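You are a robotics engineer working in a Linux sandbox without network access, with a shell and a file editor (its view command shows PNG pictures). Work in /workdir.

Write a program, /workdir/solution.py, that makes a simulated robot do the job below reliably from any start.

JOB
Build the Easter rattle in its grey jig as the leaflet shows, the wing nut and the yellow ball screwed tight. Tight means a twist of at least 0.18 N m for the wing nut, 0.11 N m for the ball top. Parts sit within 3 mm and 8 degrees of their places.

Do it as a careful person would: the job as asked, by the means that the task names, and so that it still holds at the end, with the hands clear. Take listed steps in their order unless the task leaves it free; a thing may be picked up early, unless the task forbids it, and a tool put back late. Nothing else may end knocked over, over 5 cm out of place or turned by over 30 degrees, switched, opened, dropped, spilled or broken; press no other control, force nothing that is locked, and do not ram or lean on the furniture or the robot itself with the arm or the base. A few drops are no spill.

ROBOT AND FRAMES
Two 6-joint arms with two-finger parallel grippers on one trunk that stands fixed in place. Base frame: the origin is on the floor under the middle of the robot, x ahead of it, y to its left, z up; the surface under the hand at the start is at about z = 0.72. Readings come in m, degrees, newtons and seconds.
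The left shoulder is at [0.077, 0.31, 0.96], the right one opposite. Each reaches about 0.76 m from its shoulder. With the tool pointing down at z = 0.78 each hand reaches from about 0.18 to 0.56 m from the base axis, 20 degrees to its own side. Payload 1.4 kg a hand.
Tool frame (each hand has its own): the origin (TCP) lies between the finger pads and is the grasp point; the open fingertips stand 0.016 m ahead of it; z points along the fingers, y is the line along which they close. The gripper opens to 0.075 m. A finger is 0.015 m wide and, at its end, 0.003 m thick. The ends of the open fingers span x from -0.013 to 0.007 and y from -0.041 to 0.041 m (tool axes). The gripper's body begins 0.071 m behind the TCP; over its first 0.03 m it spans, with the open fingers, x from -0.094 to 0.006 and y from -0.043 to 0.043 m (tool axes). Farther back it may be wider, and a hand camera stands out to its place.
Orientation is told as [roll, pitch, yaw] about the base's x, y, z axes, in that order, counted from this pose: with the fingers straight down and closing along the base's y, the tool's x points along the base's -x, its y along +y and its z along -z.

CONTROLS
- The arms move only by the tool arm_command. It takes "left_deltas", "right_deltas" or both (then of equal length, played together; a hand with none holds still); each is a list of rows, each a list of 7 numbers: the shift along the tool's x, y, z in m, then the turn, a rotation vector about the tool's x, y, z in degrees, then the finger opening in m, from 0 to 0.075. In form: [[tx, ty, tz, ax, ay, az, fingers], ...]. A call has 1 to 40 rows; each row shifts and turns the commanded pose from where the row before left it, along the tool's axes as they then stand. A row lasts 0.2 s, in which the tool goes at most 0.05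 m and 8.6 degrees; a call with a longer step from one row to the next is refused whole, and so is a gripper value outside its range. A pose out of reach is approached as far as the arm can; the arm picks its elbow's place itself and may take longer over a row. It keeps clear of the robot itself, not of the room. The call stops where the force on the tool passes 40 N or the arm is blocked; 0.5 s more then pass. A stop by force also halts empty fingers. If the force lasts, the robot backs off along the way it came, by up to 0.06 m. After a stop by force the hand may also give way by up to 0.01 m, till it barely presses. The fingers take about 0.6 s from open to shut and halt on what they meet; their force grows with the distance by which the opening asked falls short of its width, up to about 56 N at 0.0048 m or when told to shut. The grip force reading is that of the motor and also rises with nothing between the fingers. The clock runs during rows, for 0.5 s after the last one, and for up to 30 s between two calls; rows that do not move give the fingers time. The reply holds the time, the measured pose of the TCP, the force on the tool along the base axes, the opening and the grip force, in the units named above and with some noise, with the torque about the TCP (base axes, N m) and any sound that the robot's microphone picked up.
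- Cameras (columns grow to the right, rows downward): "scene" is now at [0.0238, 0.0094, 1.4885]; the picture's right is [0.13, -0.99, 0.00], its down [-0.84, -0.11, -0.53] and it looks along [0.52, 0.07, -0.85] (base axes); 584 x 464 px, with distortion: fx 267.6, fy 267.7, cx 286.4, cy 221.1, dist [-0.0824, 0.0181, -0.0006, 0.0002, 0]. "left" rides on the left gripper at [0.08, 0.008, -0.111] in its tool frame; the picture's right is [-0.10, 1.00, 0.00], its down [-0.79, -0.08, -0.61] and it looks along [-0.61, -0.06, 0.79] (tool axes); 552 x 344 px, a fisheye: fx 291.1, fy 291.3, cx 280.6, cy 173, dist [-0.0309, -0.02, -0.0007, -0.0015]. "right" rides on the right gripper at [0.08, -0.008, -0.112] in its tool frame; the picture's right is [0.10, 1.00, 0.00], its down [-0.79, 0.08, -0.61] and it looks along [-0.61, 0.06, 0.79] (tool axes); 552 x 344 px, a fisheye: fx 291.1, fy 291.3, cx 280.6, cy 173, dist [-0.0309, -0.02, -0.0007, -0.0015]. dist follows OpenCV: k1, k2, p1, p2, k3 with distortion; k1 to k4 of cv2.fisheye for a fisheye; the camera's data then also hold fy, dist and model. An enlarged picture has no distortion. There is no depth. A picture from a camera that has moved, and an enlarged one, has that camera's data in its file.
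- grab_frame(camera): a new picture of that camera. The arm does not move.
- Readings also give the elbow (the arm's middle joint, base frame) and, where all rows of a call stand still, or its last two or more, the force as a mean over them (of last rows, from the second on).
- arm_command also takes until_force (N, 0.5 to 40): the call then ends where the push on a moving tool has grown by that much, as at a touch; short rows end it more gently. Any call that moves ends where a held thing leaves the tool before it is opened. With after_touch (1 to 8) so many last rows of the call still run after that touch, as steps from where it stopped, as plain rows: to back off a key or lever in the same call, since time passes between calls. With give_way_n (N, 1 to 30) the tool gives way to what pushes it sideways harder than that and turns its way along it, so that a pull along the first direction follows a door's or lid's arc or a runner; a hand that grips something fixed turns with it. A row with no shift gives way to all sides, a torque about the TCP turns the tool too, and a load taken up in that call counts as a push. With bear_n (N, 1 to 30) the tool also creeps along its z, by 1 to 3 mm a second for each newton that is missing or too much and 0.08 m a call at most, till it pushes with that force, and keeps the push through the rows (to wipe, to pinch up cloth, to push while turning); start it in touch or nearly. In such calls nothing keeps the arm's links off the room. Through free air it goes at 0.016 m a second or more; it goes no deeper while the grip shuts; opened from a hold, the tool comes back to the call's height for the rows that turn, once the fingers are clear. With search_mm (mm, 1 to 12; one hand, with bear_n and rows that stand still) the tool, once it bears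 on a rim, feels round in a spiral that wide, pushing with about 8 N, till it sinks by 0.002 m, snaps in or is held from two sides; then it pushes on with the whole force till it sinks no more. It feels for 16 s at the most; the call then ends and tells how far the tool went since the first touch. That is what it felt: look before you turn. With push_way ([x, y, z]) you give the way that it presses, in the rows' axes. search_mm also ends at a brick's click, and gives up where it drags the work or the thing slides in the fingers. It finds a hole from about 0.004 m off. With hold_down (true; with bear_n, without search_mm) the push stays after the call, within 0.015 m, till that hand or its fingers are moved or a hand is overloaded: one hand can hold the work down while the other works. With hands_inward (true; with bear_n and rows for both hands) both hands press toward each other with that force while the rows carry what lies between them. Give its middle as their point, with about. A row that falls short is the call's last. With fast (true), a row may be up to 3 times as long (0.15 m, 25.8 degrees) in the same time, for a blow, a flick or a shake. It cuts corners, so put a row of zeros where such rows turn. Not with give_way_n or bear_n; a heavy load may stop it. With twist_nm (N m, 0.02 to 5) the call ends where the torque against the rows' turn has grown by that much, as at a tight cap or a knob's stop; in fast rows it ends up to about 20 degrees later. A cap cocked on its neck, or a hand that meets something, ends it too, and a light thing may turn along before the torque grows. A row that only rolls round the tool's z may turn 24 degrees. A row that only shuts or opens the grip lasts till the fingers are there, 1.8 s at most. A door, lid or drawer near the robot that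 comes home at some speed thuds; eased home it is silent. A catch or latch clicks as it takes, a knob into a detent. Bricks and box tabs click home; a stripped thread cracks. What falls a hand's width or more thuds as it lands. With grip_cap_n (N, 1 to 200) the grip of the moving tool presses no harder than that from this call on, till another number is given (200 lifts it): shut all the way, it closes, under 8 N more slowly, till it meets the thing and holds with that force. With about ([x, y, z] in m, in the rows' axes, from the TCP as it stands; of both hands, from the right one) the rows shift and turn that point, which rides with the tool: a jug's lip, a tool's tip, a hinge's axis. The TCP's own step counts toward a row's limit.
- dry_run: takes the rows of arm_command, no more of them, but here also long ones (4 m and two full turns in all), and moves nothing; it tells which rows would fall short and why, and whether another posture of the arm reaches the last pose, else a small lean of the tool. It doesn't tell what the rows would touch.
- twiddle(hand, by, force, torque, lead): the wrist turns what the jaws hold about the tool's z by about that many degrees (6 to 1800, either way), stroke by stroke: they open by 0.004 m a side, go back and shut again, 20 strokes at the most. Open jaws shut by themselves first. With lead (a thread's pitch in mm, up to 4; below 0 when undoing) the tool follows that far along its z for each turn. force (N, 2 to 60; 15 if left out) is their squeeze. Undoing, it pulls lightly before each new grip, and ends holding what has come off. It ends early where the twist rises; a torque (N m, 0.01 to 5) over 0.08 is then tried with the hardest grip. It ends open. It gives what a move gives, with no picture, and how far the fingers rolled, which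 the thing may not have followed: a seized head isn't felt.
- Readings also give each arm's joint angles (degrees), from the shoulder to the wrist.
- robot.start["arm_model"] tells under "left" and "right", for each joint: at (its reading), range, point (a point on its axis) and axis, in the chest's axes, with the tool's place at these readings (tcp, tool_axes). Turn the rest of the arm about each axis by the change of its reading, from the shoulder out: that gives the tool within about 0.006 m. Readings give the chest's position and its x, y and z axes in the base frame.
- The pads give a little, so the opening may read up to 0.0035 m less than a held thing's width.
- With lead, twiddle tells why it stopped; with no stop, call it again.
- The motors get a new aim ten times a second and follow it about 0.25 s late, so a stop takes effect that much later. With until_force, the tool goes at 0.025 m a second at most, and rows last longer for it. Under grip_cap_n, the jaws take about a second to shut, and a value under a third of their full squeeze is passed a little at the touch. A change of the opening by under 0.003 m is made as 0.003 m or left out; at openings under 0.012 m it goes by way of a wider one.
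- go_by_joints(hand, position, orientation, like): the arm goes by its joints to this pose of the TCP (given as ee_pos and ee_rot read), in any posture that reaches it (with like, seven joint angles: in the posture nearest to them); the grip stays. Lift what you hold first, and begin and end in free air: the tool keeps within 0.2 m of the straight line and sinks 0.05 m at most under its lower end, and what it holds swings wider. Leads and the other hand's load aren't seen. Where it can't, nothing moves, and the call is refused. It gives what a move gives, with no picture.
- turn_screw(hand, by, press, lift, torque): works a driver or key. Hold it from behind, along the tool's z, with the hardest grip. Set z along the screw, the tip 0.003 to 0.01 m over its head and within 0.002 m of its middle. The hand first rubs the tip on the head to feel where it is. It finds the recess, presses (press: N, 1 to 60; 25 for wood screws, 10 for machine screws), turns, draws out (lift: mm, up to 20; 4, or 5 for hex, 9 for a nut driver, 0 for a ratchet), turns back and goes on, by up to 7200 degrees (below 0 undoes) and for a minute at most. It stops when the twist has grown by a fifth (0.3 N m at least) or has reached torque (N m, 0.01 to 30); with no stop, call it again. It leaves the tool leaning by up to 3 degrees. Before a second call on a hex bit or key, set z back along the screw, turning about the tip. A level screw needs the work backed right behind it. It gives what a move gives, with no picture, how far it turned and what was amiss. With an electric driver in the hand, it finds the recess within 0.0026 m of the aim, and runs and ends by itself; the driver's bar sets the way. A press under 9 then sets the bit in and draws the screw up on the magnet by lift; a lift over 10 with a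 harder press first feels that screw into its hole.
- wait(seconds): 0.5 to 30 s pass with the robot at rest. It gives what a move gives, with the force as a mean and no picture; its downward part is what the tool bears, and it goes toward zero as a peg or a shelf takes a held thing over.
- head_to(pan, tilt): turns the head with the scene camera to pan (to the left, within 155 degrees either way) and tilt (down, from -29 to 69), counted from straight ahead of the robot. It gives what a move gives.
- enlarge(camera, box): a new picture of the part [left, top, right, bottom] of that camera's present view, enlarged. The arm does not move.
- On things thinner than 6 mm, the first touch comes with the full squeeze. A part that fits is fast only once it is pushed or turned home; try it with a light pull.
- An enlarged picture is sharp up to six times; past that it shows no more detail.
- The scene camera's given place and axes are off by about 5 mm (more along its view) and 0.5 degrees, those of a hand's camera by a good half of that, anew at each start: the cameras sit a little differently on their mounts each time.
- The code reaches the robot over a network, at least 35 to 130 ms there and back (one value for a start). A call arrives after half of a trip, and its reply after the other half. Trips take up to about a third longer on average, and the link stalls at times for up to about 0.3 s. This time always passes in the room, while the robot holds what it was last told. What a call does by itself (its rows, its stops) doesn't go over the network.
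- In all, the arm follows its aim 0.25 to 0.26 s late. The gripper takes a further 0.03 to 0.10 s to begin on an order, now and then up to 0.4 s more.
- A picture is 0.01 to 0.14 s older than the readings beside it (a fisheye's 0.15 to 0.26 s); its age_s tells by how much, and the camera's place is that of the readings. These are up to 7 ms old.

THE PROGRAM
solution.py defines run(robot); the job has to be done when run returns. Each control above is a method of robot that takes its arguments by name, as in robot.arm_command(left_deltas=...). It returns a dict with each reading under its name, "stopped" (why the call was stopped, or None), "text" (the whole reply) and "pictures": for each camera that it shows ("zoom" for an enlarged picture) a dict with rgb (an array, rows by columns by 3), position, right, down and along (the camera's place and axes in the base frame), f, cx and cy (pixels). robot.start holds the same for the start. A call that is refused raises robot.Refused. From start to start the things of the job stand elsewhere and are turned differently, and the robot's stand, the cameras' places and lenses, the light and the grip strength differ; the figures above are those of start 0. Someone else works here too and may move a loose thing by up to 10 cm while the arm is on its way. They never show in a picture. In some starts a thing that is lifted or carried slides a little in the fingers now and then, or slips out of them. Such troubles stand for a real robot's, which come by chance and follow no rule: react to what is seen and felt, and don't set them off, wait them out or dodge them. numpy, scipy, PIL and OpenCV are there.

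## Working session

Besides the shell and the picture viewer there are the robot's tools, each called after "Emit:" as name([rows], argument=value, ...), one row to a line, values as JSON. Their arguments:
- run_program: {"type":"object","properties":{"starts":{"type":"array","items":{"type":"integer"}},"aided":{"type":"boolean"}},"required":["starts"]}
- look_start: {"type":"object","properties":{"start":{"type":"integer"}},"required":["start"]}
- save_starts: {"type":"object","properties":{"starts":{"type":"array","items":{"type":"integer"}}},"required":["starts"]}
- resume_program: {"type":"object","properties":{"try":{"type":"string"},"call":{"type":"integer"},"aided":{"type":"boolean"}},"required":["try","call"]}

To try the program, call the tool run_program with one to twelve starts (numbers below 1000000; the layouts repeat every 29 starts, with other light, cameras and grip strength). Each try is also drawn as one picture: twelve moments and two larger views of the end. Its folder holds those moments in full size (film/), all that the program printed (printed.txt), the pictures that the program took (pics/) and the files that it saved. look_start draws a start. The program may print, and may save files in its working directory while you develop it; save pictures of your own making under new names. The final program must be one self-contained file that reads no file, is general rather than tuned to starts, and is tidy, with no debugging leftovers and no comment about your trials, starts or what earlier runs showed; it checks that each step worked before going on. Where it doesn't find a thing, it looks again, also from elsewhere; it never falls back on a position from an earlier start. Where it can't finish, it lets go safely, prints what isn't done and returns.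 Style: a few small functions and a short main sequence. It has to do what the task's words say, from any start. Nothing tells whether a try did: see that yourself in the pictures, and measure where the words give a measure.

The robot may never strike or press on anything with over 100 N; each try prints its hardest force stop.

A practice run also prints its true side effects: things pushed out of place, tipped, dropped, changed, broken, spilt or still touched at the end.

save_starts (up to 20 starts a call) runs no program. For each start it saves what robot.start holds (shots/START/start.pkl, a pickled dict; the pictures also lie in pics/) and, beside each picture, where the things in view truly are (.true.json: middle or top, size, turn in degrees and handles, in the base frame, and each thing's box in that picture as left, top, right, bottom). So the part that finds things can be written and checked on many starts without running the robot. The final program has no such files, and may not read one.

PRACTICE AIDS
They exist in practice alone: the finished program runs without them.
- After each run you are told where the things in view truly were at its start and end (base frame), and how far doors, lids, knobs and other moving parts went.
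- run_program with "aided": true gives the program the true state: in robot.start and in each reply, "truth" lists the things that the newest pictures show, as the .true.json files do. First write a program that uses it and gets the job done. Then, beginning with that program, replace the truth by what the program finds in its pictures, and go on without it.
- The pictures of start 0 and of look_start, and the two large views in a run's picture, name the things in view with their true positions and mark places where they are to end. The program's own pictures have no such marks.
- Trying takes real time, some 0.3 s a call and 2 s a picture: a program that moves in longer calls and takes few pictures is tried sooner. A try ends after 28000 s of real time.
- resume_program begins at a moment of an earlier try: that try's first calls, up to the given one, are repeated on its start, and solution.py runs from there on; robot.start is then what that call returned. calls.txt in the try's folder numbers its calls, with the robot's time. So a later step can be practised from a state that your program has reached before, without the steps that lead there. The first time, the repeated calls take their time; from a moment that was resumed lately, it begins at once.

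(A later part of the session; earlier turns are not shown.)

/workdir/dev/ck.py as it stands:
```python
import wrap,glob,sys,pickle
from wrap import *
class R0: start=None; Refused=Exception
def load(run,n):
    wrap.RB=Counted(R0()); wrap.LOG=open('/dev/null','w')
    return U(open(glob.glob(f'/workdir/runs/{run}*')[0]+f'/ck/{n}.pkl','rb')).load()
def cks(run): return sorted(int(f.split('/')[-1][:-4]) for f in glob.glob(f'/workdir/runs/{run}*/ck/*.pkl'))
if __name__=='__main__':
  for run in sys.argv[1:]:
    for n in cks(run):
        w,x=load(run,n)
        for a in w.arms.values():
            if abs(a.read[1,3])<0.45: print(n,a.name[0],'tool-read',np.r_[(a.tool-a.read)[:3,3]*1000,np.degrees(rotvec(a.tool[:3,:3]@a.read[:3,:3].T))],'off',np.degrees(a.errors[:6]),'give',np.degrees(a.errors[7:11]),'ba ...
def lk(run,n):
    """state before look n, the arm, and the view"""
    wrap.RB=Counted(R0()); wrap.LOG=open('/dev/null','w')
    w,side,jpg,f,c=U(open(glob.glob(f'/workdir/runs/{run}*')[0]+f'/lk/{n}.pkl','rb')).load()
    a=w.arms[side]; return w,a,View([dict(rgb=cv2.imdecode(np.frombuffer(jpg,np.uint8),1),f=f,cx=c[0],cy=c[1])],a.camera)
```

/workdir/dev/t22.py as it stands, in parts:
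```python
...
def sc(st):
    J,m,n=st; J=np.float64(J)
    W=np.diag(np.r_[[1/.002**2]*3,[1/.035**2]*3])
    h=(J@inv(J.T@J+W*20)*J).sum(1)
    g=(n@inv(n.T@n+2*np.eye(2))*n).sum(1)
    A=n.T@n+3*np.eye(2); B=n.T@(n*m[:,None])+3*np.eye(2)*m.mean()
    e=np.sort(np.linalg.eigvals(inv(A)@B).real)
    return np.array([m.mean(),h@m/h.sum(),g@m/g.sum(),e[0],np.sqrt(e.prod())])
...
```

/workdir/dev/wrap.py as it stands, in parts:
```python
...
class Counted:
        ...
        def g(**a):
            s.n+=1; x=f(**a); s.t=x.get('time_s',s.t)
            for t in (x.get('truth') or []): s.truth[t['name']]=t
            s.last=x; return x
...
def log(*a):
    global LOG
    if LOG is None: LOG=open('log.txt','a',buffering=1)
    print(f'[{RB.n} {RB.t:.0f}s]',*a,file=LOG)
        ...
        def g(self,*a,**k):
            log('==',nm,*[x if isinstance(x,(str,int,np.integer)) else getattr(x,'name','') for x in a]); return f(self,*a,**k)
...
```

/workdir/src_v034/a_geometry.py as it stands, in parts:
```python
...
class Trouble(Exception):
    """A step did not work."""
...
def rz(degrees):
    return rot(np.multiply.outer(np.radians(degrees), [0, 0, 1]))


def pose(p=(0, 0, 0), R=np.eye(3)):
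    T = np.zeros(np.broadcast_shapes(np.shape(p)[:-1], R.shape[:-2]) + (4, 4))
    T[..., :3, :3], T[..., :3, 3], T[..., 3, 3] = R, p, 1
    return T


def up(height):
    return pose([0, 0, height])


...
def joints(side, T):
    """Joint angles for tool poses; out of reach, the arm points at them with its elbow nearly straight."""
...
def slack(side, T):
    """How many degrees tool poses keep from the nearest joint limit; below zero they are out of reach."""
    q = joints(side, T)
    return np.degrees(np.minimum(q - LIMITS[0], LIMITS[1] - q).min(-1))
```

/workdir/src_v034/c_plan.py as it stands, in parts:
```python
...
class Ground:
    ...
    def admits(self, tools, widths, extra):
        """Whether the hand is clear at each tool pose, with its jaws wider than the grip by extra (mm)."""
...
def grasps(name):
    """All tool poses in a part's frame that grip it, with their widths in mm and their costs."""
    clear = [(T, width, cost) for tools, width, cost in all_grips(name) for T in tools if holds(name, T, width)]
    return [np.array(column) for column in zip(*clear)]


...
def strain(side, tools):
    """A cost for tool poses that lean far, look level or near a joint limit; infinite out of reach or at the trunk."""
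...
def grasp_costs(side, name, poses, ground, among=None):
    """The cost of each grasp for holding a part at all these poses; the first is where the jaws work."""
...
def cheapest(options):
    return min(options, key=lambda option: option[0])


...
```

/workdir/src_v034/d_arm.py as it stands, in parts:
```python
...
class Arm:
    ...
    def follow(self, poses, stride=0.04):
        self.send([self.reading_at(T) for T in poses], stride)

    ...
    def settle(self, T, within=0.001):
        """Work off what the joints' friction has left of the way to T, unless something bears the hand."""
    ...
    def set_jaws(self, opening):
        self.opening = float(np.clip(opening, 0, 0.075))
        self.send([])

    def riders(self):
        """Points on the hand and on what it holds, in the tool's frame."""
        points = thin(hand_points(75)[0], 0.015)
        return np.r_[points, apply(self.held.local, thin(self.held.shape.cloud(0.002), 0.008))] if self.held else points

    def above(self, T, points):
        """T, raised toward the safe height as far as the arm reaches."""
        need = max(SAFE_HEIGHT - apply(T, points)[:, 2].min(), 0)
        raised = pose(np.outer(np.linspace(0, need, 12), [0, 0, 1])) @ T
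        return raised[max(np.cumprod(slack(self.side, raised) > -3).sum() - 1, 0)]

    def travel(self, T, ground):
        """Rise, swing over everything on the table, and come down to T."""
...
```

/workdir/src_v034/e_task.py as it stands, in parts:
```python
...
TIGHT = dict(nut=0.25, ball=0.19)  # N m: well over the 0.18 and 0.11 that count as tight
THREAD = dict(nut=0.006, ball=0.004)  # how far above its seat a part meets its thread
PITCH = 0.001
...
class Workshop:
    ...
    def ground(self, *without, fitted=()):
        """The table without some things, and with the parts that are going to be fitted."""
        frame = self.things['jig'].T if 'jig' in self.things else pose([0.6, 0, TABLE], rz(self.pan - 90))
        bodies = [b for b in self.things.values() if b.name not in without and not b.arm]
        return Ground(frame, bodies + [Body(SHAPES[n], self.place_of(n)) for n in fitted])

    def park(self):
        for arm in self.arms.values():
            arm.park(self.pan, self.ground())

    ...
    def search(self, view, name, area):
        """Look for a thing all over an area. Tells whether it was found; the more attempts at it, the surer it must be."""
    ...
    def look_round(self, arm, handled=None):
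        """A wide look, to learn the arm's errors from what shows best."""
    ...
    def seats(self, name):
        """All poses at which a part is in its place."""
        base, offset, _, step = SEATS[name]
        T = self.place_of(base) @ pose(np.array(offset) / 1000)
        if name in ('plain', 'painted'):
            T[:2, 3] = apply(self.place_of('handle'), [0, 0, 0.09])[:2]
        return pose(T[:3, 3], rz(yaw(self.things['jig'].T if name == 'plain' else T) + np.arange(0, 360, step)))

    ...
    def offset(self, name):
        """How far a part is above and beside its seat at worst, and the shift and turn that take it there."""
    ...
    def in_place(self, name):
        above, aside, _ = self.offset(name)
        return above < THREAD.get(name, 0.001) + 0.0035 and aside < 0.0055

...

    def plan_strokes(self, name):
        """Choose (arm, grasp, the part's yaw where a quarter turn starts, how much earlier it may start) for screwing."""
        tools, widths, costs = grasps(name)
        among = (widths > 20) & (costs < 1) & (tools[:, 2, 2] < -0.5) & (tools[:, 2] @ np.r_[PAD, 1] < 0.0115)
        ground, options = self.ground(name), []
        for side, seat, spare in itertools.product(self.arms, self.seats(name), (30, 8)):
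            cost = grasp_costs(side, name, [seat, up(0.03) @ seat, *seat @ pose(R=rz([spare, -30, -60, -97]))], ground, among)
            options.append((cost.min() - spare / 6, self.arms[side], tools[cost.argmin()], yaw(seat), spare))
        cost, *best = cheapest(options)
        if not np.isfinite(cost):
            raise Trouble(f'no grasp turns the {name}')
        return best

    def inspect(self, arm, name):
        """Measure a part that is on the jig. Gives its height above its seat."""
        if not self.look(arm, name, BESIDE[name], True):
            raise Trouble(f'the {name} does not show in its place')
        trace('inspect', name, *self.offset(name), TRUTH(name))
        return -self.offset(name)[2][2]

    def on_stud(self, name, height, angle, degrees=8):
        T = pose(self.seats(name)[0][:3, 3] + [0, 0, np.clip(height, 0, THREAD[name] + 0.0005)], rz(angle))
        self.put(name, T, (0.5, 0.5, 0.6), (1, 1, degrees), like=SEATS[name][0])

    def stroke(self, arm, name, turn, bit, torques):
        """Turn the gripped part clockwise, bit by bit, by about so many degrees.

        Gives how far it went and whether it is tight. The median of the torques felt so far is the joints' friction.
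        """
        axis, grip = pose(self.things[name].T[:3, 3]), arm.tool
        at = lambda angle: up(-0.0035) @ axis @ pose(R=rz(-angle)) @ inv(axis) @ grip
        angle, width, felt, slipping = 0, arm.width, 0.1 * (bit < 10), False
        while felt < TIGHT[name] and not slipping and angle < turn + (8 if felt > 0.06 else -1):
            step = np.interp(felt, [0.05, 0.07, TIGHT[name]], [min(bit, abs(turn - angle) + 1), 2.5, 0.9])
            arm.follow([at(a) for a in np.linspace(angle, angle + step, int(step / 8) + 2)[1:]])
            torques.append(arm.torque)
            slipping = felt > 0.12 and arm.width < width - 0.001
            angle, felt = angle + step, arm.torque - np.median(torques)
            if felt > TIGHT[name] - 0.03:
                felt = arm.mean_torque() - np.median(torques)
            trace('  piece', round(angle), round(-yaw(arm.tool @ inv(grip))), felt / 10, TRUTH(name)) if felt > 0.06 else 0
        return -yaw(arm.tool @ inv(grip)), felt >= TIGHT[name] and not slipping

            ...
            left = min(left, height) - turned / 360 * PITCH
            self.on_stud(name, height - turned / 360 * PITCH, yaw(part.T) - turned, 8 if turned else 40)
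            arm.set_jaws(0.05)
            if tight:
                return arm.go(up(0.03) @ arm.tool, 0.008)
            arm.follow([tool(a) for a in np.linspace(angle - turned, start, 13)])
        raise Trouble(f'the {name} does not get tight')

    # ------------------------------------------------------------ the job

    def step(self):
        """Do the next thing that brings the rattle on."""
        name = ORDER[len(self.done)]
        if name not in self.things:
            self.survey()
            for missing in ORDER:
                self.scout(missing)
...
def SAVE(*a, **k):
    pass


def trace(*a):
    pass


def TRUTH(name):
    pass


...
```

View /tmp/a.png

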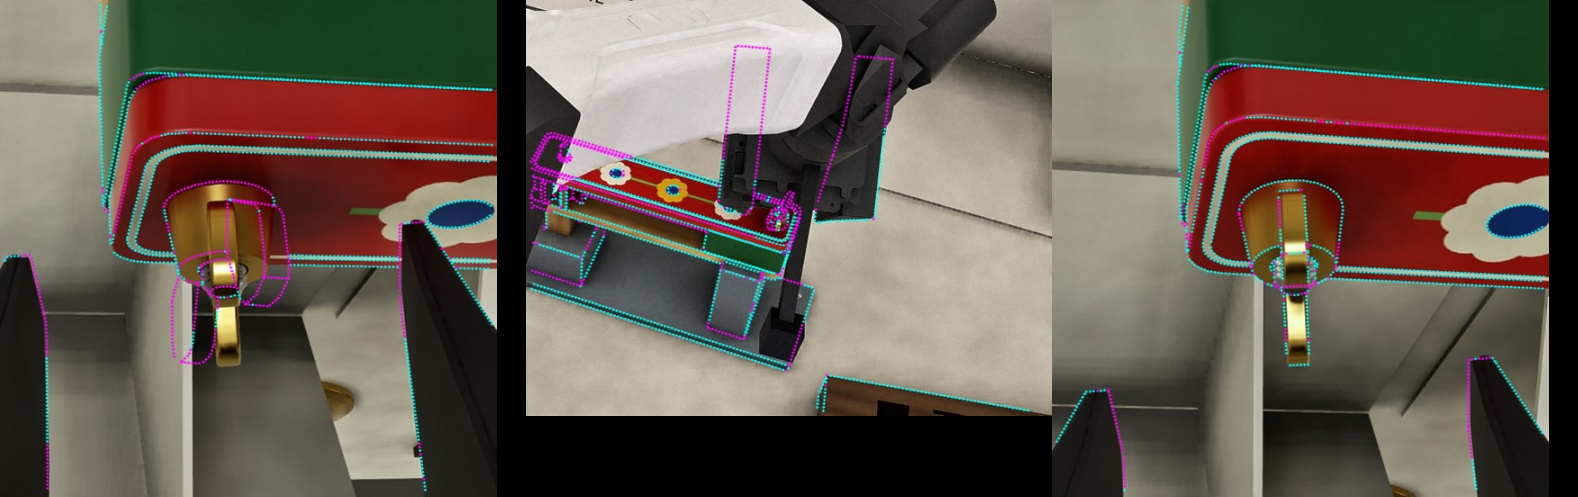

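```bash
cd /workdir/dev; grep -il -E "crack|thud|click" ../runs/034_start*/log.txt ../runs/034_start*/calls.txt; awk -F'[][ ]' '$2>1030 && $2<1101' ../runs/034_start69/log.txt | grep -vE "look|CHECK" | cut -c1-140 | sed 's/true \[0.56[0-9]*, 0.05[0-9]*,//' | grep -v " l 0 "; echo ...;  awk -F'[][ ]' '$2>1170 && $2<1245' ../runs/034_start69/log.txt | grep -vE "look|CHECK|piece" | cut -c1-140 | grep -v " l 0 "
```

```text
[1033 1152s] inspect nut 0.1 0.2 [-0.2 -0.1 -0.  -0.3 -0.   0. ]  0.851] 105.0 0
[1034 1155s]    l 1 at [558.9  53.8 862. ] lead [-0.2 -0.9 -1.4  0.   0.1  0.2] F [-10.8   7.   -1. ] M [-5. -4.  5.] w49.6 g0   
[1036 1157s]    l 1 at [559.7  54.3 862.2] lead [ 0.  -0.4 -3.2 -0.3  0.2 -0.6] F [ 1.4 -2.2  1.6] M [-1.  4.  6.] w32.0 g56   
[1037 1158s]    l 1 at [559.7  55.  862.1] lead [-0.  -0.7 -3.1 -0.5  0.  -0.5] F [ 0.9 -2.1  2.2] M [5. 3. 9.] w32.0 g56   
[1038 1159s]    l 1 at [559.2  55.8 862. ] lead [ 0.5 -1.1 -2.9 -0.3  0.3 -0.3] F [ 2.1 -1.5  2.5] M [-1. 11.  9.] w32.0 g55   
[1039 1160s]    l 1 at [559.3  55.8 861.7] lead [ 0.5 -0.7 -2.6 -0.3  0.  -0.5] F [-0.7  0.7  0.9] M [-4.  0.  7.] w32.0 g56   
[1040 1161s]    l 1 at [559.3  55.9 861.6] lead [ 0.6 -0.5 -2.6 -0.2 -0.2 -0.7] F [ 0.6 -0.9  0.9] M [-2.  5.  3.] w32.0 g56   
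[1041 1162s]    l 1 at [559.   56.4 861.3] lead [ 1.  -0.5 -2.2 -0.3  0.2 -0.5] F [-2.7  0.3 -0.3] M [-6.  8.  3.] w32.0 g56   
[1042 1163s]    l 1 at [559.4  56.4 861.4] lead [ 0.9 -0.2 -2.3 -0.3 -0.  -0.4] F [ 0.1 -0.3  1.6] M [ 2.  0. 10.] w32.0 g56   
[1043 1164s]    l 1 at [559.8  57.2 861. ] lead [ 0.7 -0.5 -1.9 -0.1 -0.1 -0.6] F [-3.8  1.4 -0.5] M [-6. -5.  8.] w32.0 g56   
[1044 1165s]    l 1 at [560.   57.3 860.9] lead [ 0.8 -0.4 -1.8 -0.2  0.  -0.6] F [-2.   0.8 -0.5] M [-4. -2.  7.] w31.7 g54   
[1045 1166s]    l 1 at [560.2  57.5 860.7] lead [ 0.8 -0.4 -1.6 -0.1 -0.1 -0.9] F [-3.3  0.6  0. ] M [-6. -5.  8.] w31.7 g54   
[1046 1167s]    l 1 at [560.4  58.  860.9] lead [ 0.9 -0.5 -1.8  0.   0.1 -0.8] F [-2.7  0.7  0.8] M [2. 6. 6.] w31.7 g54   
[1047 1168s]    l 1 at [560.9  57.6 860.8] lead [ 0.8  0.  -1.7 -0.2 -0.1 -0.8] F [-3.4  1.7  0.2] M [-6.  2. 10.] w31.7 g55   
[1048 1169s]    l 1 at [562.   58.4 861. ] lead [ 0.1 -0.6 -1.9 -0.   0.  -1.1] F [-2.3  0.9 -0.2] M [-4.  0. 13.] w31.7 g55   
[1048 1169s]   piece 74 73 7.0  0.85] 36.0 0
[1049 1170s]    l 1 at [562.3  58.8 861.2] lead [-0.1 -1.  -2.  -0.1  0.  -1.3] F [-2.9  0.6  0.1] M [ 7. -3. 17.] w31.7 g54   
[1049 1170s]   piece 77 75 11.0  0.851] 34.0 0
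[1050 1171s]    l 1 at [562.3  58.7 861.2] lead [ 0.  -0.7 -2.  -0.1  0.1 -1.3] F [-2.3 -0.3  0. ] M [ 2.  3. 17.] w31.7 g55   
[1050 1171s]   piece 79 78 11.0  0.851] 32.0 0
[1051 1172s]    l 1 at [562.8  58.7 860.9] lead [-0.3 -0.8 -1.7 -0.1 -0.1 -1.5] F [-12.5   3.    0.5] M [-6. -5. 34.] w31.7 g54   
[1055 1175s]   piece 81 80 13.3  0.85] 30.0 0
[1056 1176s]    l 1 at [563.   57.9 861.1] lead [-0.3  0.1 -2.  -0.3 -0.  -1.2] F [-3.8  0.8 -0.2] M [-7.  1. 22.] w31.7 g54   
[1056 1176s]   piece 83 82 16.0  0.85] 28.0 0
[1057 1177s]    l 1 at [563.2  58.2 861.1] lead [-0.5 -0.2 -1.9 -0.1  0.1 -1.2] F [-1.9 -0.2 -0.9] M [-6.  2. 21.] w31.7 g55   
[1057 1177s]   piece 85 83 15.0  0.851] 26.0 0
[1058 1178s]    l 1 at [563.7  58.  861.2] lead [-0.9 -0.1 -2.  -0.3  0.  -1.3] F [-2.4  1.   0.7] M [-1.  2. 18.] w31.7 g54   
[1058 1178s]   piece 86 85 12.0  0.85] 25.0 0
[1059 1178s]    l 1 at [563.6  58.  861.3] lead [-0.8  0.1 -2.  -0.2  0.4 -1.8] F [-2.3  0.6 -0.5] M [-3.  1. 21.] w31.7 g55   
[1059 1178s]   piece 89 87 15.0  0.851] 23.0 0
[1060 1180s]    l 1 at [564.4  58.3 862. ] lead [-1.3 -0.3 -2.9 -0.2  0.1 -1.5] F [ 3.  -0.9  0. ] M [ 0. -4. 31.] w31.7 g56   
[1064 1182s]   piece 90 89 16.0  0.85] 21.0 0
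[1065 1184s]    l 1 at [563.6  56.7 861.6] lead [-0.3  1.4 -2.4  0.  -0.  -1.5] F [-6.   2.6  0.5] M [-3.  0. 23.] w31.7 g55   
[1065 1184s]   piece 92 91 17.0  0.85] 20.0 0
[1066 1184s]    l 1 at [563.   56.3 862.9] lead [ 0.3  1.8 -3.7 -0.1 -0.1 -1.4] F [-4.   0.5  0.1] M [ 2. -4. 28.] w31.7 g56   
[1070 1188s]   piece 94 92 18.8  0.85] 18.0 0
[1071 1188s]    l 1 at [562.1  55.1 864.1] lead [ 1.4  2.8 -4.9 -0.2 -0.3 -1.4] F [-3.2 -0.4  0.1] M [-1. -1. 23.] w31.7 g55   
[1071 1188s]   piece 95 94 17.0  0.851] 17.0 1
[1072 1190s]    l 1 at [561.1  54.  864.5] lead [ 2.5  4.  -5.3  0.3 -0.6 -1.2] F [-6.6  1.3 -0.6] M [ 0. -7. 28.] w31.7 g56   
[1076 1192s]   piece 97 96 19.0  0.851] 15.0 1
[1077 1194s]    l 1 at [560.3  52.7 866.2] lead [ 3.5  5.2 -7.1  0.5 -0.7 -1.1] F [ 6.5 -2.5  2.1] M [ 9. -1. 22.] w31.7 g55   
[1077 1194s]   piece 98 97 16.0  0.851] 14.0 1
[1079 1198s]    l 13 at [558.9  53.4 861.7] lead [-0.4 -0.6 -1.   0.3  0.1  0. ] F [-6.7  4.7  0.1] M [-1.  1. -3.] w49.9 g0   
[1082 1199s] inspect nut 0.2 0.1 [-0.1 -0.  -0.1  0.2  0.6  0. ]  0.85] 15.0 0
[1083 1202s]    l 1 at [558.6  52.3 862.4] lead [-0.1  0.5 -1.7  0.2  0.1 -0.4] F [-1.8  1.1 -0.5] M [-3.  3.  0.] w49.9 g0   
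[1085 1204s]    l 1 at [558.6  52.3 860.7] lead [ 0.4 -0.4 -3.3 -0.3  0.1 -1.1] F [ 1.4 -0.5  2.2] M [-5.  3. 15.] w12.8 g56   
[1085 1204s]   piece 2 1 9.0  0.85] 14.0 0
[1086 1205s]    l 1 at [558.8  53.7 860.6] lead [ 0.1 -1.5 -3.1 -0.4  0.5 -1.2] F [-1.3  0.6  0.5] M [-4. -7. 14.] w12.8 g56   
[1086 1205s]   piece 5 3 8.0  0.85] 14.0 0
[1087 1206s]    l 1 at [559.3  54.9 860.1] lead [-0.7 -2.5 -2.6 -0.4  0.6 -0.9] F [-6.3  2.5  1.9] M [ 3.  5. 21.] w12.8 g56   
[1087 1206s]   piece 7 6 15.0  0.85] 14.0 0
[1088 1206s]    l 1 at [559.   54.3 860.1] lead [-0.3 -1.8 -2.7 -0.8  0.6 -1.3] F [-1.2  0.2  0.3] M [-2. -1. 12.] w12.5 g56   
[1089 1208s]    l 1 at [559.   54.5 860.1] lead [-0.4 -1.9 -2.6 -0.7  0.6 -1. ] F [ 1.4 -1.8  2.1] M [4. 0. 7.] w12.5 g56   
[1090 1208s]    l 1 at [559.   54.5 860.1] lead [-0.5 -1.7 -2.6 -0.5  0.3 -0.8] F [ 1.6 -1.2  2.4] M [4. 0. 9.] w12.5 g56   
[1091 1209s]    l 1 at [559.   54.5 860.3] lead [-0.4 -1.5 -2.8 -0.4  0.3 -0.4] F [ 1.  -1.4  0.7] M [1. 6. 3.] w12.2 g56   
[1092 1210s]    l 1 at [559.3  54.5 860.1] lead [-0.7 -1.3 -2.7 -0.4  0.3 -0.7] F [ 2.2 -2.   1.9] M [-1.  0.  1.] w12.2 g56   
[1093 1211s]    l 1 at [559.7  55.  859.8] lead [-1.3 -1.6 -2.3 -0.2  0.4 -0.4] F [ 2.5 -1.7  1.5] M [-1.  5.  4.] w12.2 g56   
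[1094 1212s]    l 1 at [559.8  55.  859.9] lead [-1.3 -1.6 -2.4 -0.4  0.2 -0.9] F [ 1.3 -1.2  1.4] M [ 3. -3.  9.] w11.8 g56   
[1095 1213s]    l 1 at [559.7  55.4 859.7] lead [-1.2 -1.7 -2.1 -0.1  0.4 -1.4] F [-0.2 -0.8  0. ] M [-1. -6. 19.] w11.8 g56   
[1095 1213s]   piece 23 22 13.0  0.85] 14.0 0
[1096 1214s]    l 1 at [559.8  55.6 859.7] lead [-1.4 -1.8 -2.1 -0.1  0.3 -2. ] F [ 0.5 -0.7  2.2] M [ 1.  2. 29.] w11.8 g57   
[1100 1217s]   piece 25 23 18.0  0.85] 13.0 0
...
[1171 1301s]    l 1 at [559.5  53.5 859.8] lead [-0.2  1.5  0.8 -0.1  0.1 -0. ] F [ 2.8 -3.   1.2] M [4. 2. 4.] w49.9 g0   
[1173 1303s]    l 1 at [559.6  56.  859.4] lead [ 0.2 -0.4 -3.2 -0.2  0.1 -0.7] F [ 0.9 -0.7  3. ] M [-4. -2.  3.] w12.5 g56   
[1174 1304s]    l 1 at [558.9  56.  859.2] lead [ 0.9  0.2 -3.  -0.   0.2 -0.4] F [-6.6  3.6 -1.1] M [-6. -6. -3.] w12.2 g56   
[1175 1305s]    l 1 at [559.2  56.1 859.1] lead [ 1.   0.5 -3.   0.  -0.2 -1.5] F [-4.8  2.2  1.7] M [-1.  1. 21.] w11.8 g56   
[1176 1306s]    l 1 at [558.9  57.3 859. ] lead [ 1.2 -0.5 -2.8  0.2 -0.1 -2.2] F [-0.7 -0.1  1.1] M [-5.  3. 39.] w11.8 g56   
[1181 1310s]    l 1 at [559.   57.4 859.1] lead [ 1.2 -0.7 -2.9  0.2 -0.3 -2.1] F [ 1.9 -1.6  2.5] M [-8.  5. 32.] w11.8 g56   
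[1186 1314s]    l 1 at [558.7  57.4 859. ] lead [ 1.5 -0.5 -2.8  0.2 -0.  -2.2] F [ 0.8 -1.3  1. ] M [ 0.  1. 33.] w11.8 g56   
[1191 1318s]    l 1 at [558.9  57.4 859. ] lead [ 1.3 -0.4 -2.8  0.3 -0.2 -2.4] F [-3.3 -0.9 -0.5] M [ 1.  3. 36.] w11.8 g56   
[1196 1322s]    l 1 at [559.1  57.4 859. ] lead [ 1.3 -0.2 -2.8  0.3 -0.2 -2.4] F [-2.1  0.9  1.8] M [-2.  4. 36.] w11.8 g56   
[1197 1323s]    l 1 at [558.4  56.6 859. ] lead [ 1.9  0.6 -2.9  0.2 -0.2 -2.5] F [ 1.  -1.1  2.7] M [ 1.  6. 34.] w11.8 g56   
[1198 1324s]    l 1 at [558.8  57.2 859.1] lead [ 1.6  0.1 -2.9 -0.  -0.2 -1.6] F [-0.1 -0.8 -0.2] M [-9.  1. 17.] w11.8 g56   
[1199 1325s]    l 1 at [558.9  57.4 859.1] lead [ 1.8  0.4 -2.9 -0.  -0.3 -1. ] F [ 2.3 -1.9 -0.3] M [-11.  -7.  10.] w11.8 g56   
[1200 1326s]    l 1 at [559.4  58.3 858.7] lead [ 1.6 -0.2 -2.4  0.3 -0.4 -2.7] F [-4.6 -0.1 -0.3] M [-3.  0. 42.] w11.8 g56   
[1205 1330s]    l 1 at [559.5  58.4 858.7] lead [ 1.7  0.  -2.4  0.3 -0.3 -1.3] F [ 0.  -1.4  1.4] M [-7.  1. 14.] w11.8 g56   
[1206 1331s]    l 1 at [560.2  59.  858.2] lead [ 1.4 -0.3 -1.9  0.1 -0.4 -1.1] F [-12.2   4.4   0.4] M [-10.  -5.  24.] w11.8 g57   
[1207 1332s]    l 1 at [560.4  58.8 858.7] lead [ 1.5 -0.  -2.5 -0.1 -0.4 -1.1] F [-1.1  0.2 -0.5] M [-8. -6. 16.] w11.8 g56   
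[1208 1333s]    l 1 at [560.6  58.6 858.6] lead [ 1.6  0.5 -2.3 -0.  -0.4 -1.3] F [-0.6  0.   0.8] M [-8. -5. 13.] w11.8 g56   
[1209 1334s]    l 1 at [561.8  59.6 858.8] lead [ 0.7 -0.3 -2.5  0.3 -0.6 -1.8] F [ 6.4 -2.5  0.5] M [-4. -6. 27.] w11.8 g56   
[1210 1335s]    l 1 at [561.6  58.6 858.8] lead [ 1.2  0.7 -2.6  0.  -0.7 -1.8] F [ 1.2 -0.8  0.6] M [-7.  0. 23.] w11.8 g56   
[1211 1336s]    l 1 at [562.9  60.2 858.9] lead [ 0.2 -0.8 -2.6  0.1 -0.4 -1.3] F [ 5.9 -3.2  0.5] M [ 2.  1. 28.] w11.8 g56   
[1212 1337s]    l 1 at [562.5  60.  858.5] lead [ 0.7 -0.5 -2.2  0.  -0.3 -1.5] F [-1.9  0.6  1.3] M [-3.  8. 17.] w11.8 g55   
[1213 1338s]    l 1 at [563.8  60.1 858.5] lead [-0.2 -0.5 -2.3 -0.1 -0.3 -1.6] F [ 1.8 -1.1 -0.2] M [ 6.  6. 26.] w11.8 g56   
[1214 1339s]    l 1 at [563.7  59.9 859.4] lead [ 0.  -0.3 -3.1  0.  -0.6 -2.7] F [-3.5 -0.3 -0.8] M [ 6. -7. 50.] w12.2 g56   
[1219 1343s]    l 1 at [562.6  58.7 859.7] lead [ 1.3  0.9 -3.4  0.1 -0.4 -1.4] F [-12.4   3.5  -0.6] M [-8. -4. 22.] w11.8 g56   
[1221 1348s]    l 13 at [559.7  54.4 863. ] lead [-0.5 -0.6 -2.4  0.3  0.1  0. ] F [ 4.  -2.3 -0.5] M [ 0.  5. -7.] w49.9 g0   
[1223 1348s] inspect nut -0.2 0.3 [-0.3  0.1  0.2  0.4  0.2  0. ] true [0.564, 0.057, 0.85] -55.0 0
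[1224 1352s]    l 1 at [560.   59.6 861.7] lead [ 1.1  0.2 -1.4 -0.   0.  -0.3] F [-2.8  0.7  0. ] M [-1.  2.  4.] w49.9 g0   
[1226 1354s]    l 1 at [561.1  59.  862.4] lead [-0.   0.2 -3.2 -0.1  0.2 -1.1] F [-2.8  0.4  0.8] M [-2.  2. 10.] w12.5 g56   
[1227 1355s]    l 1 at [562.6  59.4 862.5] lead [-1.2  0.  -3.3  0.4  0.4 -1. ] F [ 5.2 -2.7  0.5] M [ 1.  7. 17.] w12.5 g56   
[1228 1356s]    l 1 at [563.2  59.  862.4] lead [-1.3  0.7 -3.2  0.2  0.5 -0.6] F [ 1.3 -0.6  0.8] M [ 1. 14.  0.] w12.2 g56   
[1229 1357s]    l 1 at [564.3  58.3 862.7] lead [-1.9  1.5 -3.5 -0.1  0.5 -0.4] F [-4.6  1.9 -0.5] M [-5.  2. 10.] w11.8 g56   
[1231 1361s]    l 13 at [559.   55.7 862.1] lead [-0.2 -1.1 -1.5  0.1  0.3  0.1] F [0.2 0.4 0.4] M [ 5.  2. -3.] w49.9 g0   
[1233 1361s] inspect nut 0.0 0.3 [-0.3  0.   0.1  0.4  0.4 -0. ] true [0.564, 0.056, 0.85] -55.0 0
[1234 1365s]    l 1 at [560.4  58.8 862. ] lead [ 0.7  1.  -1.5 -0.1 -0.1 -0.2] F [-8.5  2.9 -1.2] M [ 1. -5.  5.] w49.9 g0   
[1236 1368s]    l 1 at [561.6  58.6 862.3] lead [-0.1  0.4 -3.2 -0.1 -0.1 -0.9] F [-2.6  1.1  0.2] M [-2.  0. 12.] w12.5 g56   
[1237 1368s]    l 1 at [562.5  57.9 861.9] lead [-0.7  1.3 -2.8 -0.   0.  -0.7] F [-9.7  3.4  0. ] M [-3. -3. 16.] w12.5 g56   
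[1238 1370s]    l 1 at [563.5  58.8 862.6] lead [-1.3  0.7 -3.4  0.1  0.5 -0.2] F [ 4.7 -2.   0.3] M [12.  7. -4.] w11.8 g56   
[1239 1370s]    l 1 at [564.3  57.8 862.8] lead [-1.9  1.8 -3.6  0.3  0.4 -1.3] F [-1.   0.3  0.1] M [-8.  2. 23.] w11.8 g56   
[1241 1375s]    l 13 at [558.4  55.1 862.6] lead [ 0.4 -0.5 -2.1  0.3  0.1  0. ] F [-3.   2.5 -0.9] M [-4.  0. -9.] w49.9 g0   
[1243 1375s] inspect nut 0.0 0.2 [-0.2  0.1  0.   0.5  0.1  0. ] true [0.564, 0.056, 0.85] -55.0 0
[1244 1379s]    l 1 at [559.2  59.5 861.3] lead [ 1.6 -0.1 -0.8 -0.2  0.1 -0.1] F [-3.1  1.4 -0.2] M [-2. -5.  1.] w49.9 g0   
```

```bash
cd /workdir/dev; export PYTHONPATH=.:$PYTHONPATH OMP_NUM_THREADS=1 OPENBLAS_NUM_THREADS=1; grep -ilE "crack|thud|click" ../runs/0[23]*/log.txt | head; grep -ihE "crack|thud|click" ../runs/0[23]*/log.txt | head -3 | cut -c1-250; cat > t43.py <<'E'
from ck import *
for run in ('034_start32','034_start37','034_start69','034_start71','034_start60','034_start59'):
    for n in cks(run):
        w,x=load(run,n)
        if len(w.done)==6 and w.in_place('nut'): break
    name='nut'; tools,widths,costs=grasps(name); ground=w.ground(name)
    for lim,lean in ((0.0115,-0.5),(0.0125,-0.5),(0.0125,-0.3)):
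      among=(widths>20)&(costs<1)&(tools[:,2,2]<lean)&(tools[:,2]@np.r_[PAD,1]<lim); K=np.flatnonzero(among)
      A=np.arange(0,360,3); best=[]
      for side in (1,-1):
        for k in K:
            T=w.seats(name)[0]@pose(R=rz(A))@tools[k]
            st=strain(side,T); ok=np.isfinite(st)&ground.admits(T,np.full(len(A),widths[k]),16)
            s=''.join('1' if o else '0' for o in np.r_[ok,ok]); L=min(max(map(len,s.split('0')))*3-3,360)
            best.append((L,side,round(np.degrees(np.arccos(-tools[k,2,2]))),round(tools[k,2,0],1)))
      print(run,lim,lean,sorted(set(best))[::-1][:5])
E
python t43.py | sed 's/np.float64//g'
python - <<'E'
import re,glob,numpy as np
for f in sorted(glob.glob('../runs/03[34]_start*/log.txt')):
    out=[];cur=None
    for l in open(f):
        if '== screw' in l: cur=[]; out.append((l.split()[-1],cur))
        elif '== ' in l: cur=None
        elif cur is not None and ' at [' in l and re.search(r' g[345]\d',l) and l.split()[3]!='0':
            cur.append(float(re.search(r'M \[([^\]]*)\]',l)[1].split()[-1]))
    print(f[8:19],[(n,np.median(c[:40]),np.median(c)) for n,c in out if c].__repr__().replace('np.float64',''))
E
```

```text
034_start32 0.0115 -0.5 [(126, -1, 60, (-0.9)), (123, 1, 50, (-0.8)), (123, -1, 55, (-0.8)), (117, 1, 45, (-0.7)), (117, -1, 50, (-0.8))]
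034_start32 0.0125 -0.5 [(126, -1, 60, (-0.9)), (123, 1, 50, (-0.8)), (123, -1, 55, (-0.8)), (117, 1, 45, (-0.7)), (117, -1, 50, (-0.8))]
034_start32 0.0125 -0.3 [(132, -1, 70, (-0.9)), (132, -1, 65, (-0.9)), (129, -1, 65, (-0.9)), (126, -1, 60, (-0.9)), (123, 1, 50, (-0.8))]
034_start37 0.0115 -0.5 [(135, 1, 50, (-0.8)), (132, 1, 45, (-0.7)), (126, 1, 40, (-0.6)), (120, 1, 35, (-0.6)), (117, -1, 60, (-0.9))]
034_start37 0.0125 -0.5 [(135, 1, 50, (-0.8)), (132, 1, 45, (-0.7)), (126, 1, 40, (-0.6)), (120, 1, 55, (-0.8)), (120, 1, 35, (-0.6))]
034_start37 0.0125 -0.3 [(135, 1, 50, (-0.8)), (132, 1, 45, (-0.7)), (126, 1, 40, (-0.6)), (123, -1, 70, (-0.9)), (123, -1, 65, (-0.9))]
034_start69 0.0115 -0.5 [(135, 1, 50, (-0.8)), (135, 1, 45, (-0.7)), (129, 1, 40, (-0.6)), (123, 1, 35, (-0.6)), (114, 1, 60, (-0.9))]
034_start69 0.0125 -0.5 [(135, 1, 50, (-0.8)), (135, 1, 45, (-0.7)), (129, 1, 40, (-0.6)), (123, 1, 35, (-0.6)), (117, 1, 55, (-0.8))]
034_start69 0.0125 -0.3 [(135, 1, 50, (-0.8)), (135, 1, 45, (-0.7)), (129, 1, 40, (-0.6)), (126, -1, 70, (-0.9)), (123, 1, 35, (-0.6))]
034_start71 0.0115 -0.5 [(237, -1, 5, (0.1)), (234, -1, 0, (-0.0)), (228, -1, 5, (-0.1)), (225, -1, 10, (-0.2)), (219, -1, 15, (-0.3))]
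034_start71 0.0125 -0.5 [(237, -1, 5, (0.1)), (234, -1, 0, (-0.0)), (228, -1, 5, (-0.1)), (225, -1, 10, (-0.2)), (219, -1, 15, (-0.3))]
034_start71 0.0125 -0.3 [(237, -1, 5, (0.1)), (234, -1, 0, (-0.0)), (228, -1, 5, (-0.1)), (225, -1, 10, (-0.2)), (219, -1, 15, (-0.3))]
034_start60 0.0115 -0.5 [(222, -1, 10, (-0.2)), (192, -1, 15, (-0.3)), (183, -1, 20, (-0.3)), (180, -1, 25, (-0.4)), (174, -1, 35, (-0.6))]
034_start60 0.0125 -0.5 [(222, -1, 10, (-0.2)), (219, -1, 10, (-0.2)), (192, -1, 15, (-0.3)), (183, -1, 20, (-0.3)), (180, -1, 25, (-0.4))]
034_start60 0.0125 -0.3 [(222, -1, 10, (-0.2)), (219, -1, 10, (-0.2)), (192, -1, 15, (-0.3)), (183, -1, 20, (-0.3)), (180, -1, 25, (-0.4))]
034_start59 0.0115 -0.5 [(159, 1, 50, (-0.8)), (159, 1, 45, (-0.7)), (159, 1, 40, (-0.6)), (159, 1, 35, (-0.6)), (159, 1, 30, (-0.5))]
034_start59 0.0125 -0.5 [(159, 1, 50, (-0.8)), (159, 1, 45, (-0.7)), (159, 1, 40, (-0.6)), (159, 1, 35, (-0.6)), (159, 1, 30, (-0.5))]
034_start59 0.0125 -0.3 [(159, 1, 50, (-0.8)), (159, 1, 45, (-0.7)), (159, 1, 40, (-0.6)), (159, 1, 35, (-0.6)), (159, 1, 30, (-0.5))]
033_start29 [('nut', (4.0), (6.0)), ('ball', (4.0), (5.0))]
033_start30 [('nut', (5.0), (7.0)), ('ball', (5.0), (5.0))]
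033_start32 []
033_start33 [('nut', (5.0), (6.0)), ('ball', (5.5), (6.0))]
033_start35 [('nut', (6.0), (6.0)), ('ball', (5.0), (5.0))]
033_start37 []
033_start38 [('nut', (5.0), (6.0)), ('ball', (4.0), (5.0))]
033_start39 [('nut', (5.0), (6.0)), ('ball', (4.0), (5.0))]
033_start40 [('nut', (6.0), (7.0)), ('ball', (5.0), (5.0))]
033_start41 [('nut', (4.0), (5.0)), ('ball', (4.0), (5.0))]
033_start42 [('nut', (5.0), (5.0)), ('ball', (4.5), (6.0))]
033_start43 []
034_start32 [('nut', (4.5), (5.0)), ('ball', (4.0), (4.5))]
034_start37 [('nut', (5.5), (7.0)), ('ball', (6.0), (5.0))]
034_start43 [('nut', (4.5), (6.0)), ('ball', (5.0), (5.0))]
034_start58 [('nut', (5.0), (7.0)), ('ball', (4.0), (6.0))]
034_start59 [('nut', (5.5), (6.0)), ('ball', (5.0), (6.0))]
034_start60 [('nut', (6.0), (6.0)), ('ball', (6.0), (5.0))]
034_start62 [('nut', (6.0), (6.0)), ('ball', (5.0), (6.0))]
034_start63 []
034_start65 [('nut', (4.0), (6.0)), ('ball', (4.0), (5.0))]
034_start68 [('nut', (5.0), (6.0)), ('ball', (4.0), (5.0))]
034_start69 [('nut', (5.0), (6.0)), ('nut', (17.0), (16.0)), ('ball', (5.0), (5.0))]
034_start71 [('nut', (5.0), (6.0)), ('ball', (5.0), (5.0))]
```

```bash
cd /workdir/dev; export PYTHONPATH=.:$PYTHONPATH OMP_NUM_THREADS=1 OPENBLAS_NUM_THREADS=1; grep -n -A22 "^def slack" ../src/a_geometry.py | head -40; grep -n "LIMITS\|RANGE" ../src/a_geometry.py; cat > t44.py <<'E'
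from ck import *
import time
for run in ('034_start32','034_start37','034_start69','034_start59'):
    for n in cks(run):
        w,x=load(run,n)
        if len(w.done)==6 and w.in_place('nut'): break
    for name in ('nut','ball'):
      if name=='ball': w.done.append('nut'); w.put('ball',w.seats('ball')[0],1,1)
      tools,widths,costs=grasps(name); ground=w.ground(name); place=w.seats(name)[0][:3,3]; t0=time.time()
      among=(widths>20)&(costs<1)&(tools[:,2,2]<-0.5)&(tools[:,2]@np.r_[PAD,1]<0.0115)
      for span in (127,115,106):
        o=[]
        for side,first in itertools.product(w.arms,range(0,360,5)):
            poses=pose(place,rz(np.linspace(first,first-span,5)))
            c=grasp_costs(side,name,[poses[1],up(0.03)@poses[1],*poses],ground,among); g=tools[c.argmin()]
            o.append((c.min(),side,first,round(np.degrees(np.arccos(-g[2,2]))),slack(side,poses@g),np.degrees(joints(side,poses[[0,-1]]@g)).round().astype(int).tolist()))
        print(run,name,span,*cheapest(o))
      print(time.time()-t0)
E
python t44.py
```

```text
289:def slack(side, T):
290-    """How many degrees tool poses keep from the nearest joint limit; below zero they are out of reach."""
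291-    q = joints(side, T)
292-    return np.degrees(np.minimum(q - LIMITS[0], LIMITS[1] - q).min(-1))
254:LIMITS = np.radians([[-140, -80, 27, -82, 8, -112], [165, 110, 165, 82, 172, 112]])
292:    return np.degrees(np.minimum(q - LIMITS[0], LIMITS[1] - q).min(-1))
034_start32 nut 127 6.626441684259043 -1 5 60 [ 9.2 48.3 63.4 48.2  8.7] [[19, 69, 36, 52, 33, -63], [44, 69, 36, 52, 147, 63]]
034_start32 nut 115 3.2094889315292496 1 300 50 [15.  52.4 62.  55.1 25.3] [[40, 64, 42, 52, 136, 60], [20, 59, 52, 42, 46, -54]]
034_start32 nut 106 1.9876657804196216 1 115 45 [17.6 46.4 54.2 48.3 24. ] [[38, 61, 45, 50, 129, 54], [22, 58, 51, 44, 53, -50]]
0.904865026473999
034_start32 ball 127 0.24999999999999978 1 5 30 [20.8 43.8 51.4 44.2 21.8] [[19, 53, 54, 61, 118, 66], [9, 53, 55, 60, 62, -65]]
034_start32 ball 115 0.11112956950086943 1 285 25 [20.  35.8 41.4 36.9 22.1] [[17, 54, 52, 62, 112, 60], [11, 53, 54, 60, 69, -57]]
034_start32 ball 106 0.11111111111111018 1 170 25 [26.7 38.3 41.3 35.7 21.4] [[17, 51, 58, 55, 109, 49], [11, 53, 53, 61, 68, -58]]
2.6721785068511963
034_start37 nut 127 3.2512364493372483 1 125 50 [26.1 55.4 68.8 51.6 14.7] [[37, 58, 53, 49, 137, 63], [16, 63, 42, 59, 42, -69]]
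034_start37 nut 115 1.1495967536116294 1 120 40 [21.1 47.  53.4 45.6 16.4] [[33, 58, 48, 53, 125, 57], [19, 61, 43, 57, 54, -60]]
034_start37 nut 106 0.9863291266716783 1 295 35 [18.8 39.  43.9 37.3 13.4] [[32, 59, 46, 54, 119, 51], [20, 62, 40, 59, 60, -55]]
0.9278624057769775
034_start37 ball 127 0.1731901700419898 1 160 25 [17.8 36.2 42.6 36.9 19.2] [[13, 54, 52, 64, 113, 66], [6, 53, 53, 63, 67, -64]]
034_start37 ball 115 0.11111111111111018 1 150 25 [24.9 38.7 42.6 36.6 20.7] [[13, 50, 58, 57, 111, 55], [6, 52, 55, 61, 68, -62]]
034_start37 ball 106 0.05896075344055496 1 285 20 [18.4 28.6 32.3 29.3 19.8] [[11, 54, 51, 64, 106, 54], [8, 54, 52, 62, 74, -51]]
3.155156373977661
034_start69 nut 127 2.943770433707246 1 310 45 [10.9 52.3 62.6 55.  21.8] [[35, 64, 38, 63, 133, 69], [17, 59, 49, 54, 48, -63]]
034_start69 nut 115 1.0309010504806477 1 120 40 [23.6 48.4 54.5 46.7 18.2] [[33, 57, 51, 52, 125, 56], [18, 60, 45, 57, 54, -61]]
034_start69 nut 106 0.6949848068850415 1 295 35 [21.3 40.5 45.2 38.6 15.5] [[31, 57, 48, 53, 119, 51], [20, 60, 43, 58, 60, -56]]
0.8428328037261963
034_start69 ball 127 0.17882120602061746 1 70 25 [17.7 36.  42.3 36.4 18.4] [[12, 54, 52, 64, 113, 65], [6, 53, 52, 64, 67, -64]]
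034_start69 ball 115 0.11111111111111018 1 170 25 [21.4 36.8 42.3 37.8 23.4] [[12, 52, 55, 61, 112, 60], [6, 51, 57, 59, 69, -57]]
034_start69 ball 106 0.06906563259879926 1 285 20 [18.2 28.3 31.9 28.8 19.2] [[11, 54, 50, 64, 106, 54], [7, 54, 51, 63, 74, -52]]
2.688359498977661
034_start59 nut 127 0.2500000000000001 1 125 30 [21.5 44.2 51.4 43.8 20.8] [[33, 53, 54, 60, 118, 65], [23, 54, 53, 61, 62, -66]]
034_start59 nut 115 0.11111111111111018 1 300 25 [20.4 36.1 41.4 36.5 21.3] [[31, 54, 52, 62, 112, 59], [25, 54, 52, 61, 69, -58]]
034_start59 nut 106 0.11111111111111018 1 290 25 [27.1 38.5 41.2 35.3 20.6] [[31, 51, 58, 55, 109, 48], [25, 54, 52, 61, 68, -59]]
0.8839941024780273
034_start59 ball 127 3.506048467648941e-31 1 10 15 [20.6 28.7 31.8 29.3 21.7] [[10, 44, 68, 61, 104, 65], [10, 44, 68, 60, 77, -61]]
034_start59 ball 115 3.506048467648941e-31 1 15 15 [23.6 29.9 31.8 29.1 22.3] [[10, 43, 69, 58, 102, 54], [10, 44, 69, 60, 77, -59]]
034_start59 ball 106 3.506048467648941e-31 1 0 15 [27.3 31.3 31.4 27.5 20.4] [[10, 43, 71, 55, 100, 39], [10, 44, 68, 62, 76, -65]]
3.713559865951538
```

```bash
cd /workdir/dev; export PYTHONPATH=.:$PYTHONPATH OMP_NUM_THREADS=1 OPENBLAS_NUM_THREADS=1; cat > /tmp/e1.py <<'E'
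from ed import sub
s=open('/workdir/src/e_task.py').read()
a=s.index('    def plan_strokes('); b=s.index('    def inspect(')
s=s[:a]+'''    def plan_strokes(self, name):
        """Choose (arm, grasp, the part's first and last yaw) for the strokes that screw a part on."""
        tools, widths, costs = grasps(name)
        among = (widths > 20) & (costs < 1) & (tools[:, 2, 2] < -0.5) & (tools[:, 2] @ np.r_[PAD, 1] < 0.0115)
        ground, place, options = self.ground(name), self.seats(name)[0][:3, 3], []
        for side, first, span in itertools.product(self.arms, range(0, 360, 5), (120, 100)):
            poses = pose(place, rz(np.linspace(first, first - span, 5)))
            cost = grasp_costs(side, name, [poses[1], up(0.03) @ poses[1], *poses], ground, among)
            options.append((cost.min() - span / 3, self.arms[side], tools[cost.argmin()], first, first - span))
        cost, *best = cheapest(options)
        if not np.isfinite(cost):
            raise Trouble(f'no grasp turns the {name}')
        return best

'''+s[b:]
a=s.index('    def stroke('); b=s.index('    # ------------------------------------------------------------ the job')
s=s[:a]+'''    def stroke(self, arm, name, turn, bit):
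        """Turn the gripped part clockwise by so many degrees, bit by bit. Gives how far it went and the last twist felt.

        The stroke ends early where the part is tight, or where the nut's wing tips begin to slip off the pads.
        """
        axis, grip = pose(self.things[name].T[:3, 3]), arm.tool
        at = lambda angle: up(-0.0035) @ axis @ pose(R=rz(-angle)) @ inv(axis) @ grip
        angle, width, felt = 0, arm.width, SNUG * (bit < 10)
        while felt < TIGHT[name] and angle < turn:
            step = np.interp(felt, [0.05, SNUG, TIGHT[name]], [min(bit, turn - angle + 0.5), 2.5, 0.9])
            arm.follow([at(a) for a in np.linspace(angle, angle + step, int(step / 8) + 2)[1:]])
            if felt > 0.12 and width > 0.02 and arm.width < width - 0.001:
                break
            angle, felt = angle + step, arm.twist
            if felt > TIGHT[name] - 0.03:
                felt = arm.mean_twist()
            trace('  piece', round(angle), round(-yaw(arm.tool @ inv(grip))), felt / 10, TRUTH(name)) if felt > 0.06 else 0
        return -yaw(arm.tool @ inv(grip)), felt

    def screw(self, name):
        """Turn a part on its stud, stroke by stroke, until it is tight. The nut is gripped by its wing tips or its hub."""
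        part = self.things[name]
        arm, grasp, first, last = self.plan_strokes(name)
        tool = lambda angle: pose(part.T[:3, 3], rz(angle)) @ up(-0.0025) @ grasp
        self.arms[-arm.side].park(self.pan, self.ground())
        self.on_stud(name, -self.offset(name)[2][2], yaw(part.T))
        arm.opening, ready, left, felt = 0.05, first - 25, THREAD[name], 0
        arm.travel(arm.above(tool(ready), arm.riders()), self.ground())
        self.look_round(arm)
        arm.go(up(0.02) @ tool(ready))
        self.on_stud(name, self.inspect(arm, name), yaw(part.T))
        arm.go(tool(ready))
        for _ in range(60):
            height = self.inspect(arm, name)
            grips = yaw(part.T) + np.array([0, 188 - first + last])
            angle = first - min((first - grips) % 180) if name == 'nut' else ready
            SAVE(self, 'stroke', side=arm.side)
            arm.go(tool(angle))
            arm.settle(tool(angle), 0.002)
            arm.set_jaws(0)
            bit = 2 if felt > SNUG else 6 if min(left, height) < 0.002 else 30
            turned, felt = self.stroke(arm, name, angle - last, bit) if arm.width > 0.009 else (0, 0)
            left = min(left, height) - turned / 360 * PITCH
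            self.on_stud(name, height - turned / 360 * PITCH, yaw(part.T) - turned, 8 if turned else 40)
            arm.set_jaws(0.05)
            if felt >= TIGHT[name]:
                return arm.go(up(0.03) @ arm.tool, 0.008)
            arm.follow([tool(a) for a in np.linspace(angle - turned, ready, 13)])
        raise Trouble(f'the {name} does not get tight')

'''+s[b:]
open('/workdir/src/e_task.py','w').write(s)
E
grep -n "twist" ../src/*.py | grep -v untwist | cut -c1-120 | head -20
```

```text
../src/a_geometry.py:79:def twist(T):
../src/d_arm.py:29:        d = twist(inv(aim) @ T)
../src/d_arm.py:32:            d = twist(inv(aim) @ T) / left
../src/d_arm.py:120:        d = twist(inv(self.read) @ read)
../src/d_arm.py:144:        d = twist(inv(self.tool) @ T)
../src/d_arm.py:202:        lag = twist(inv(self.read) @ self.aim)
```

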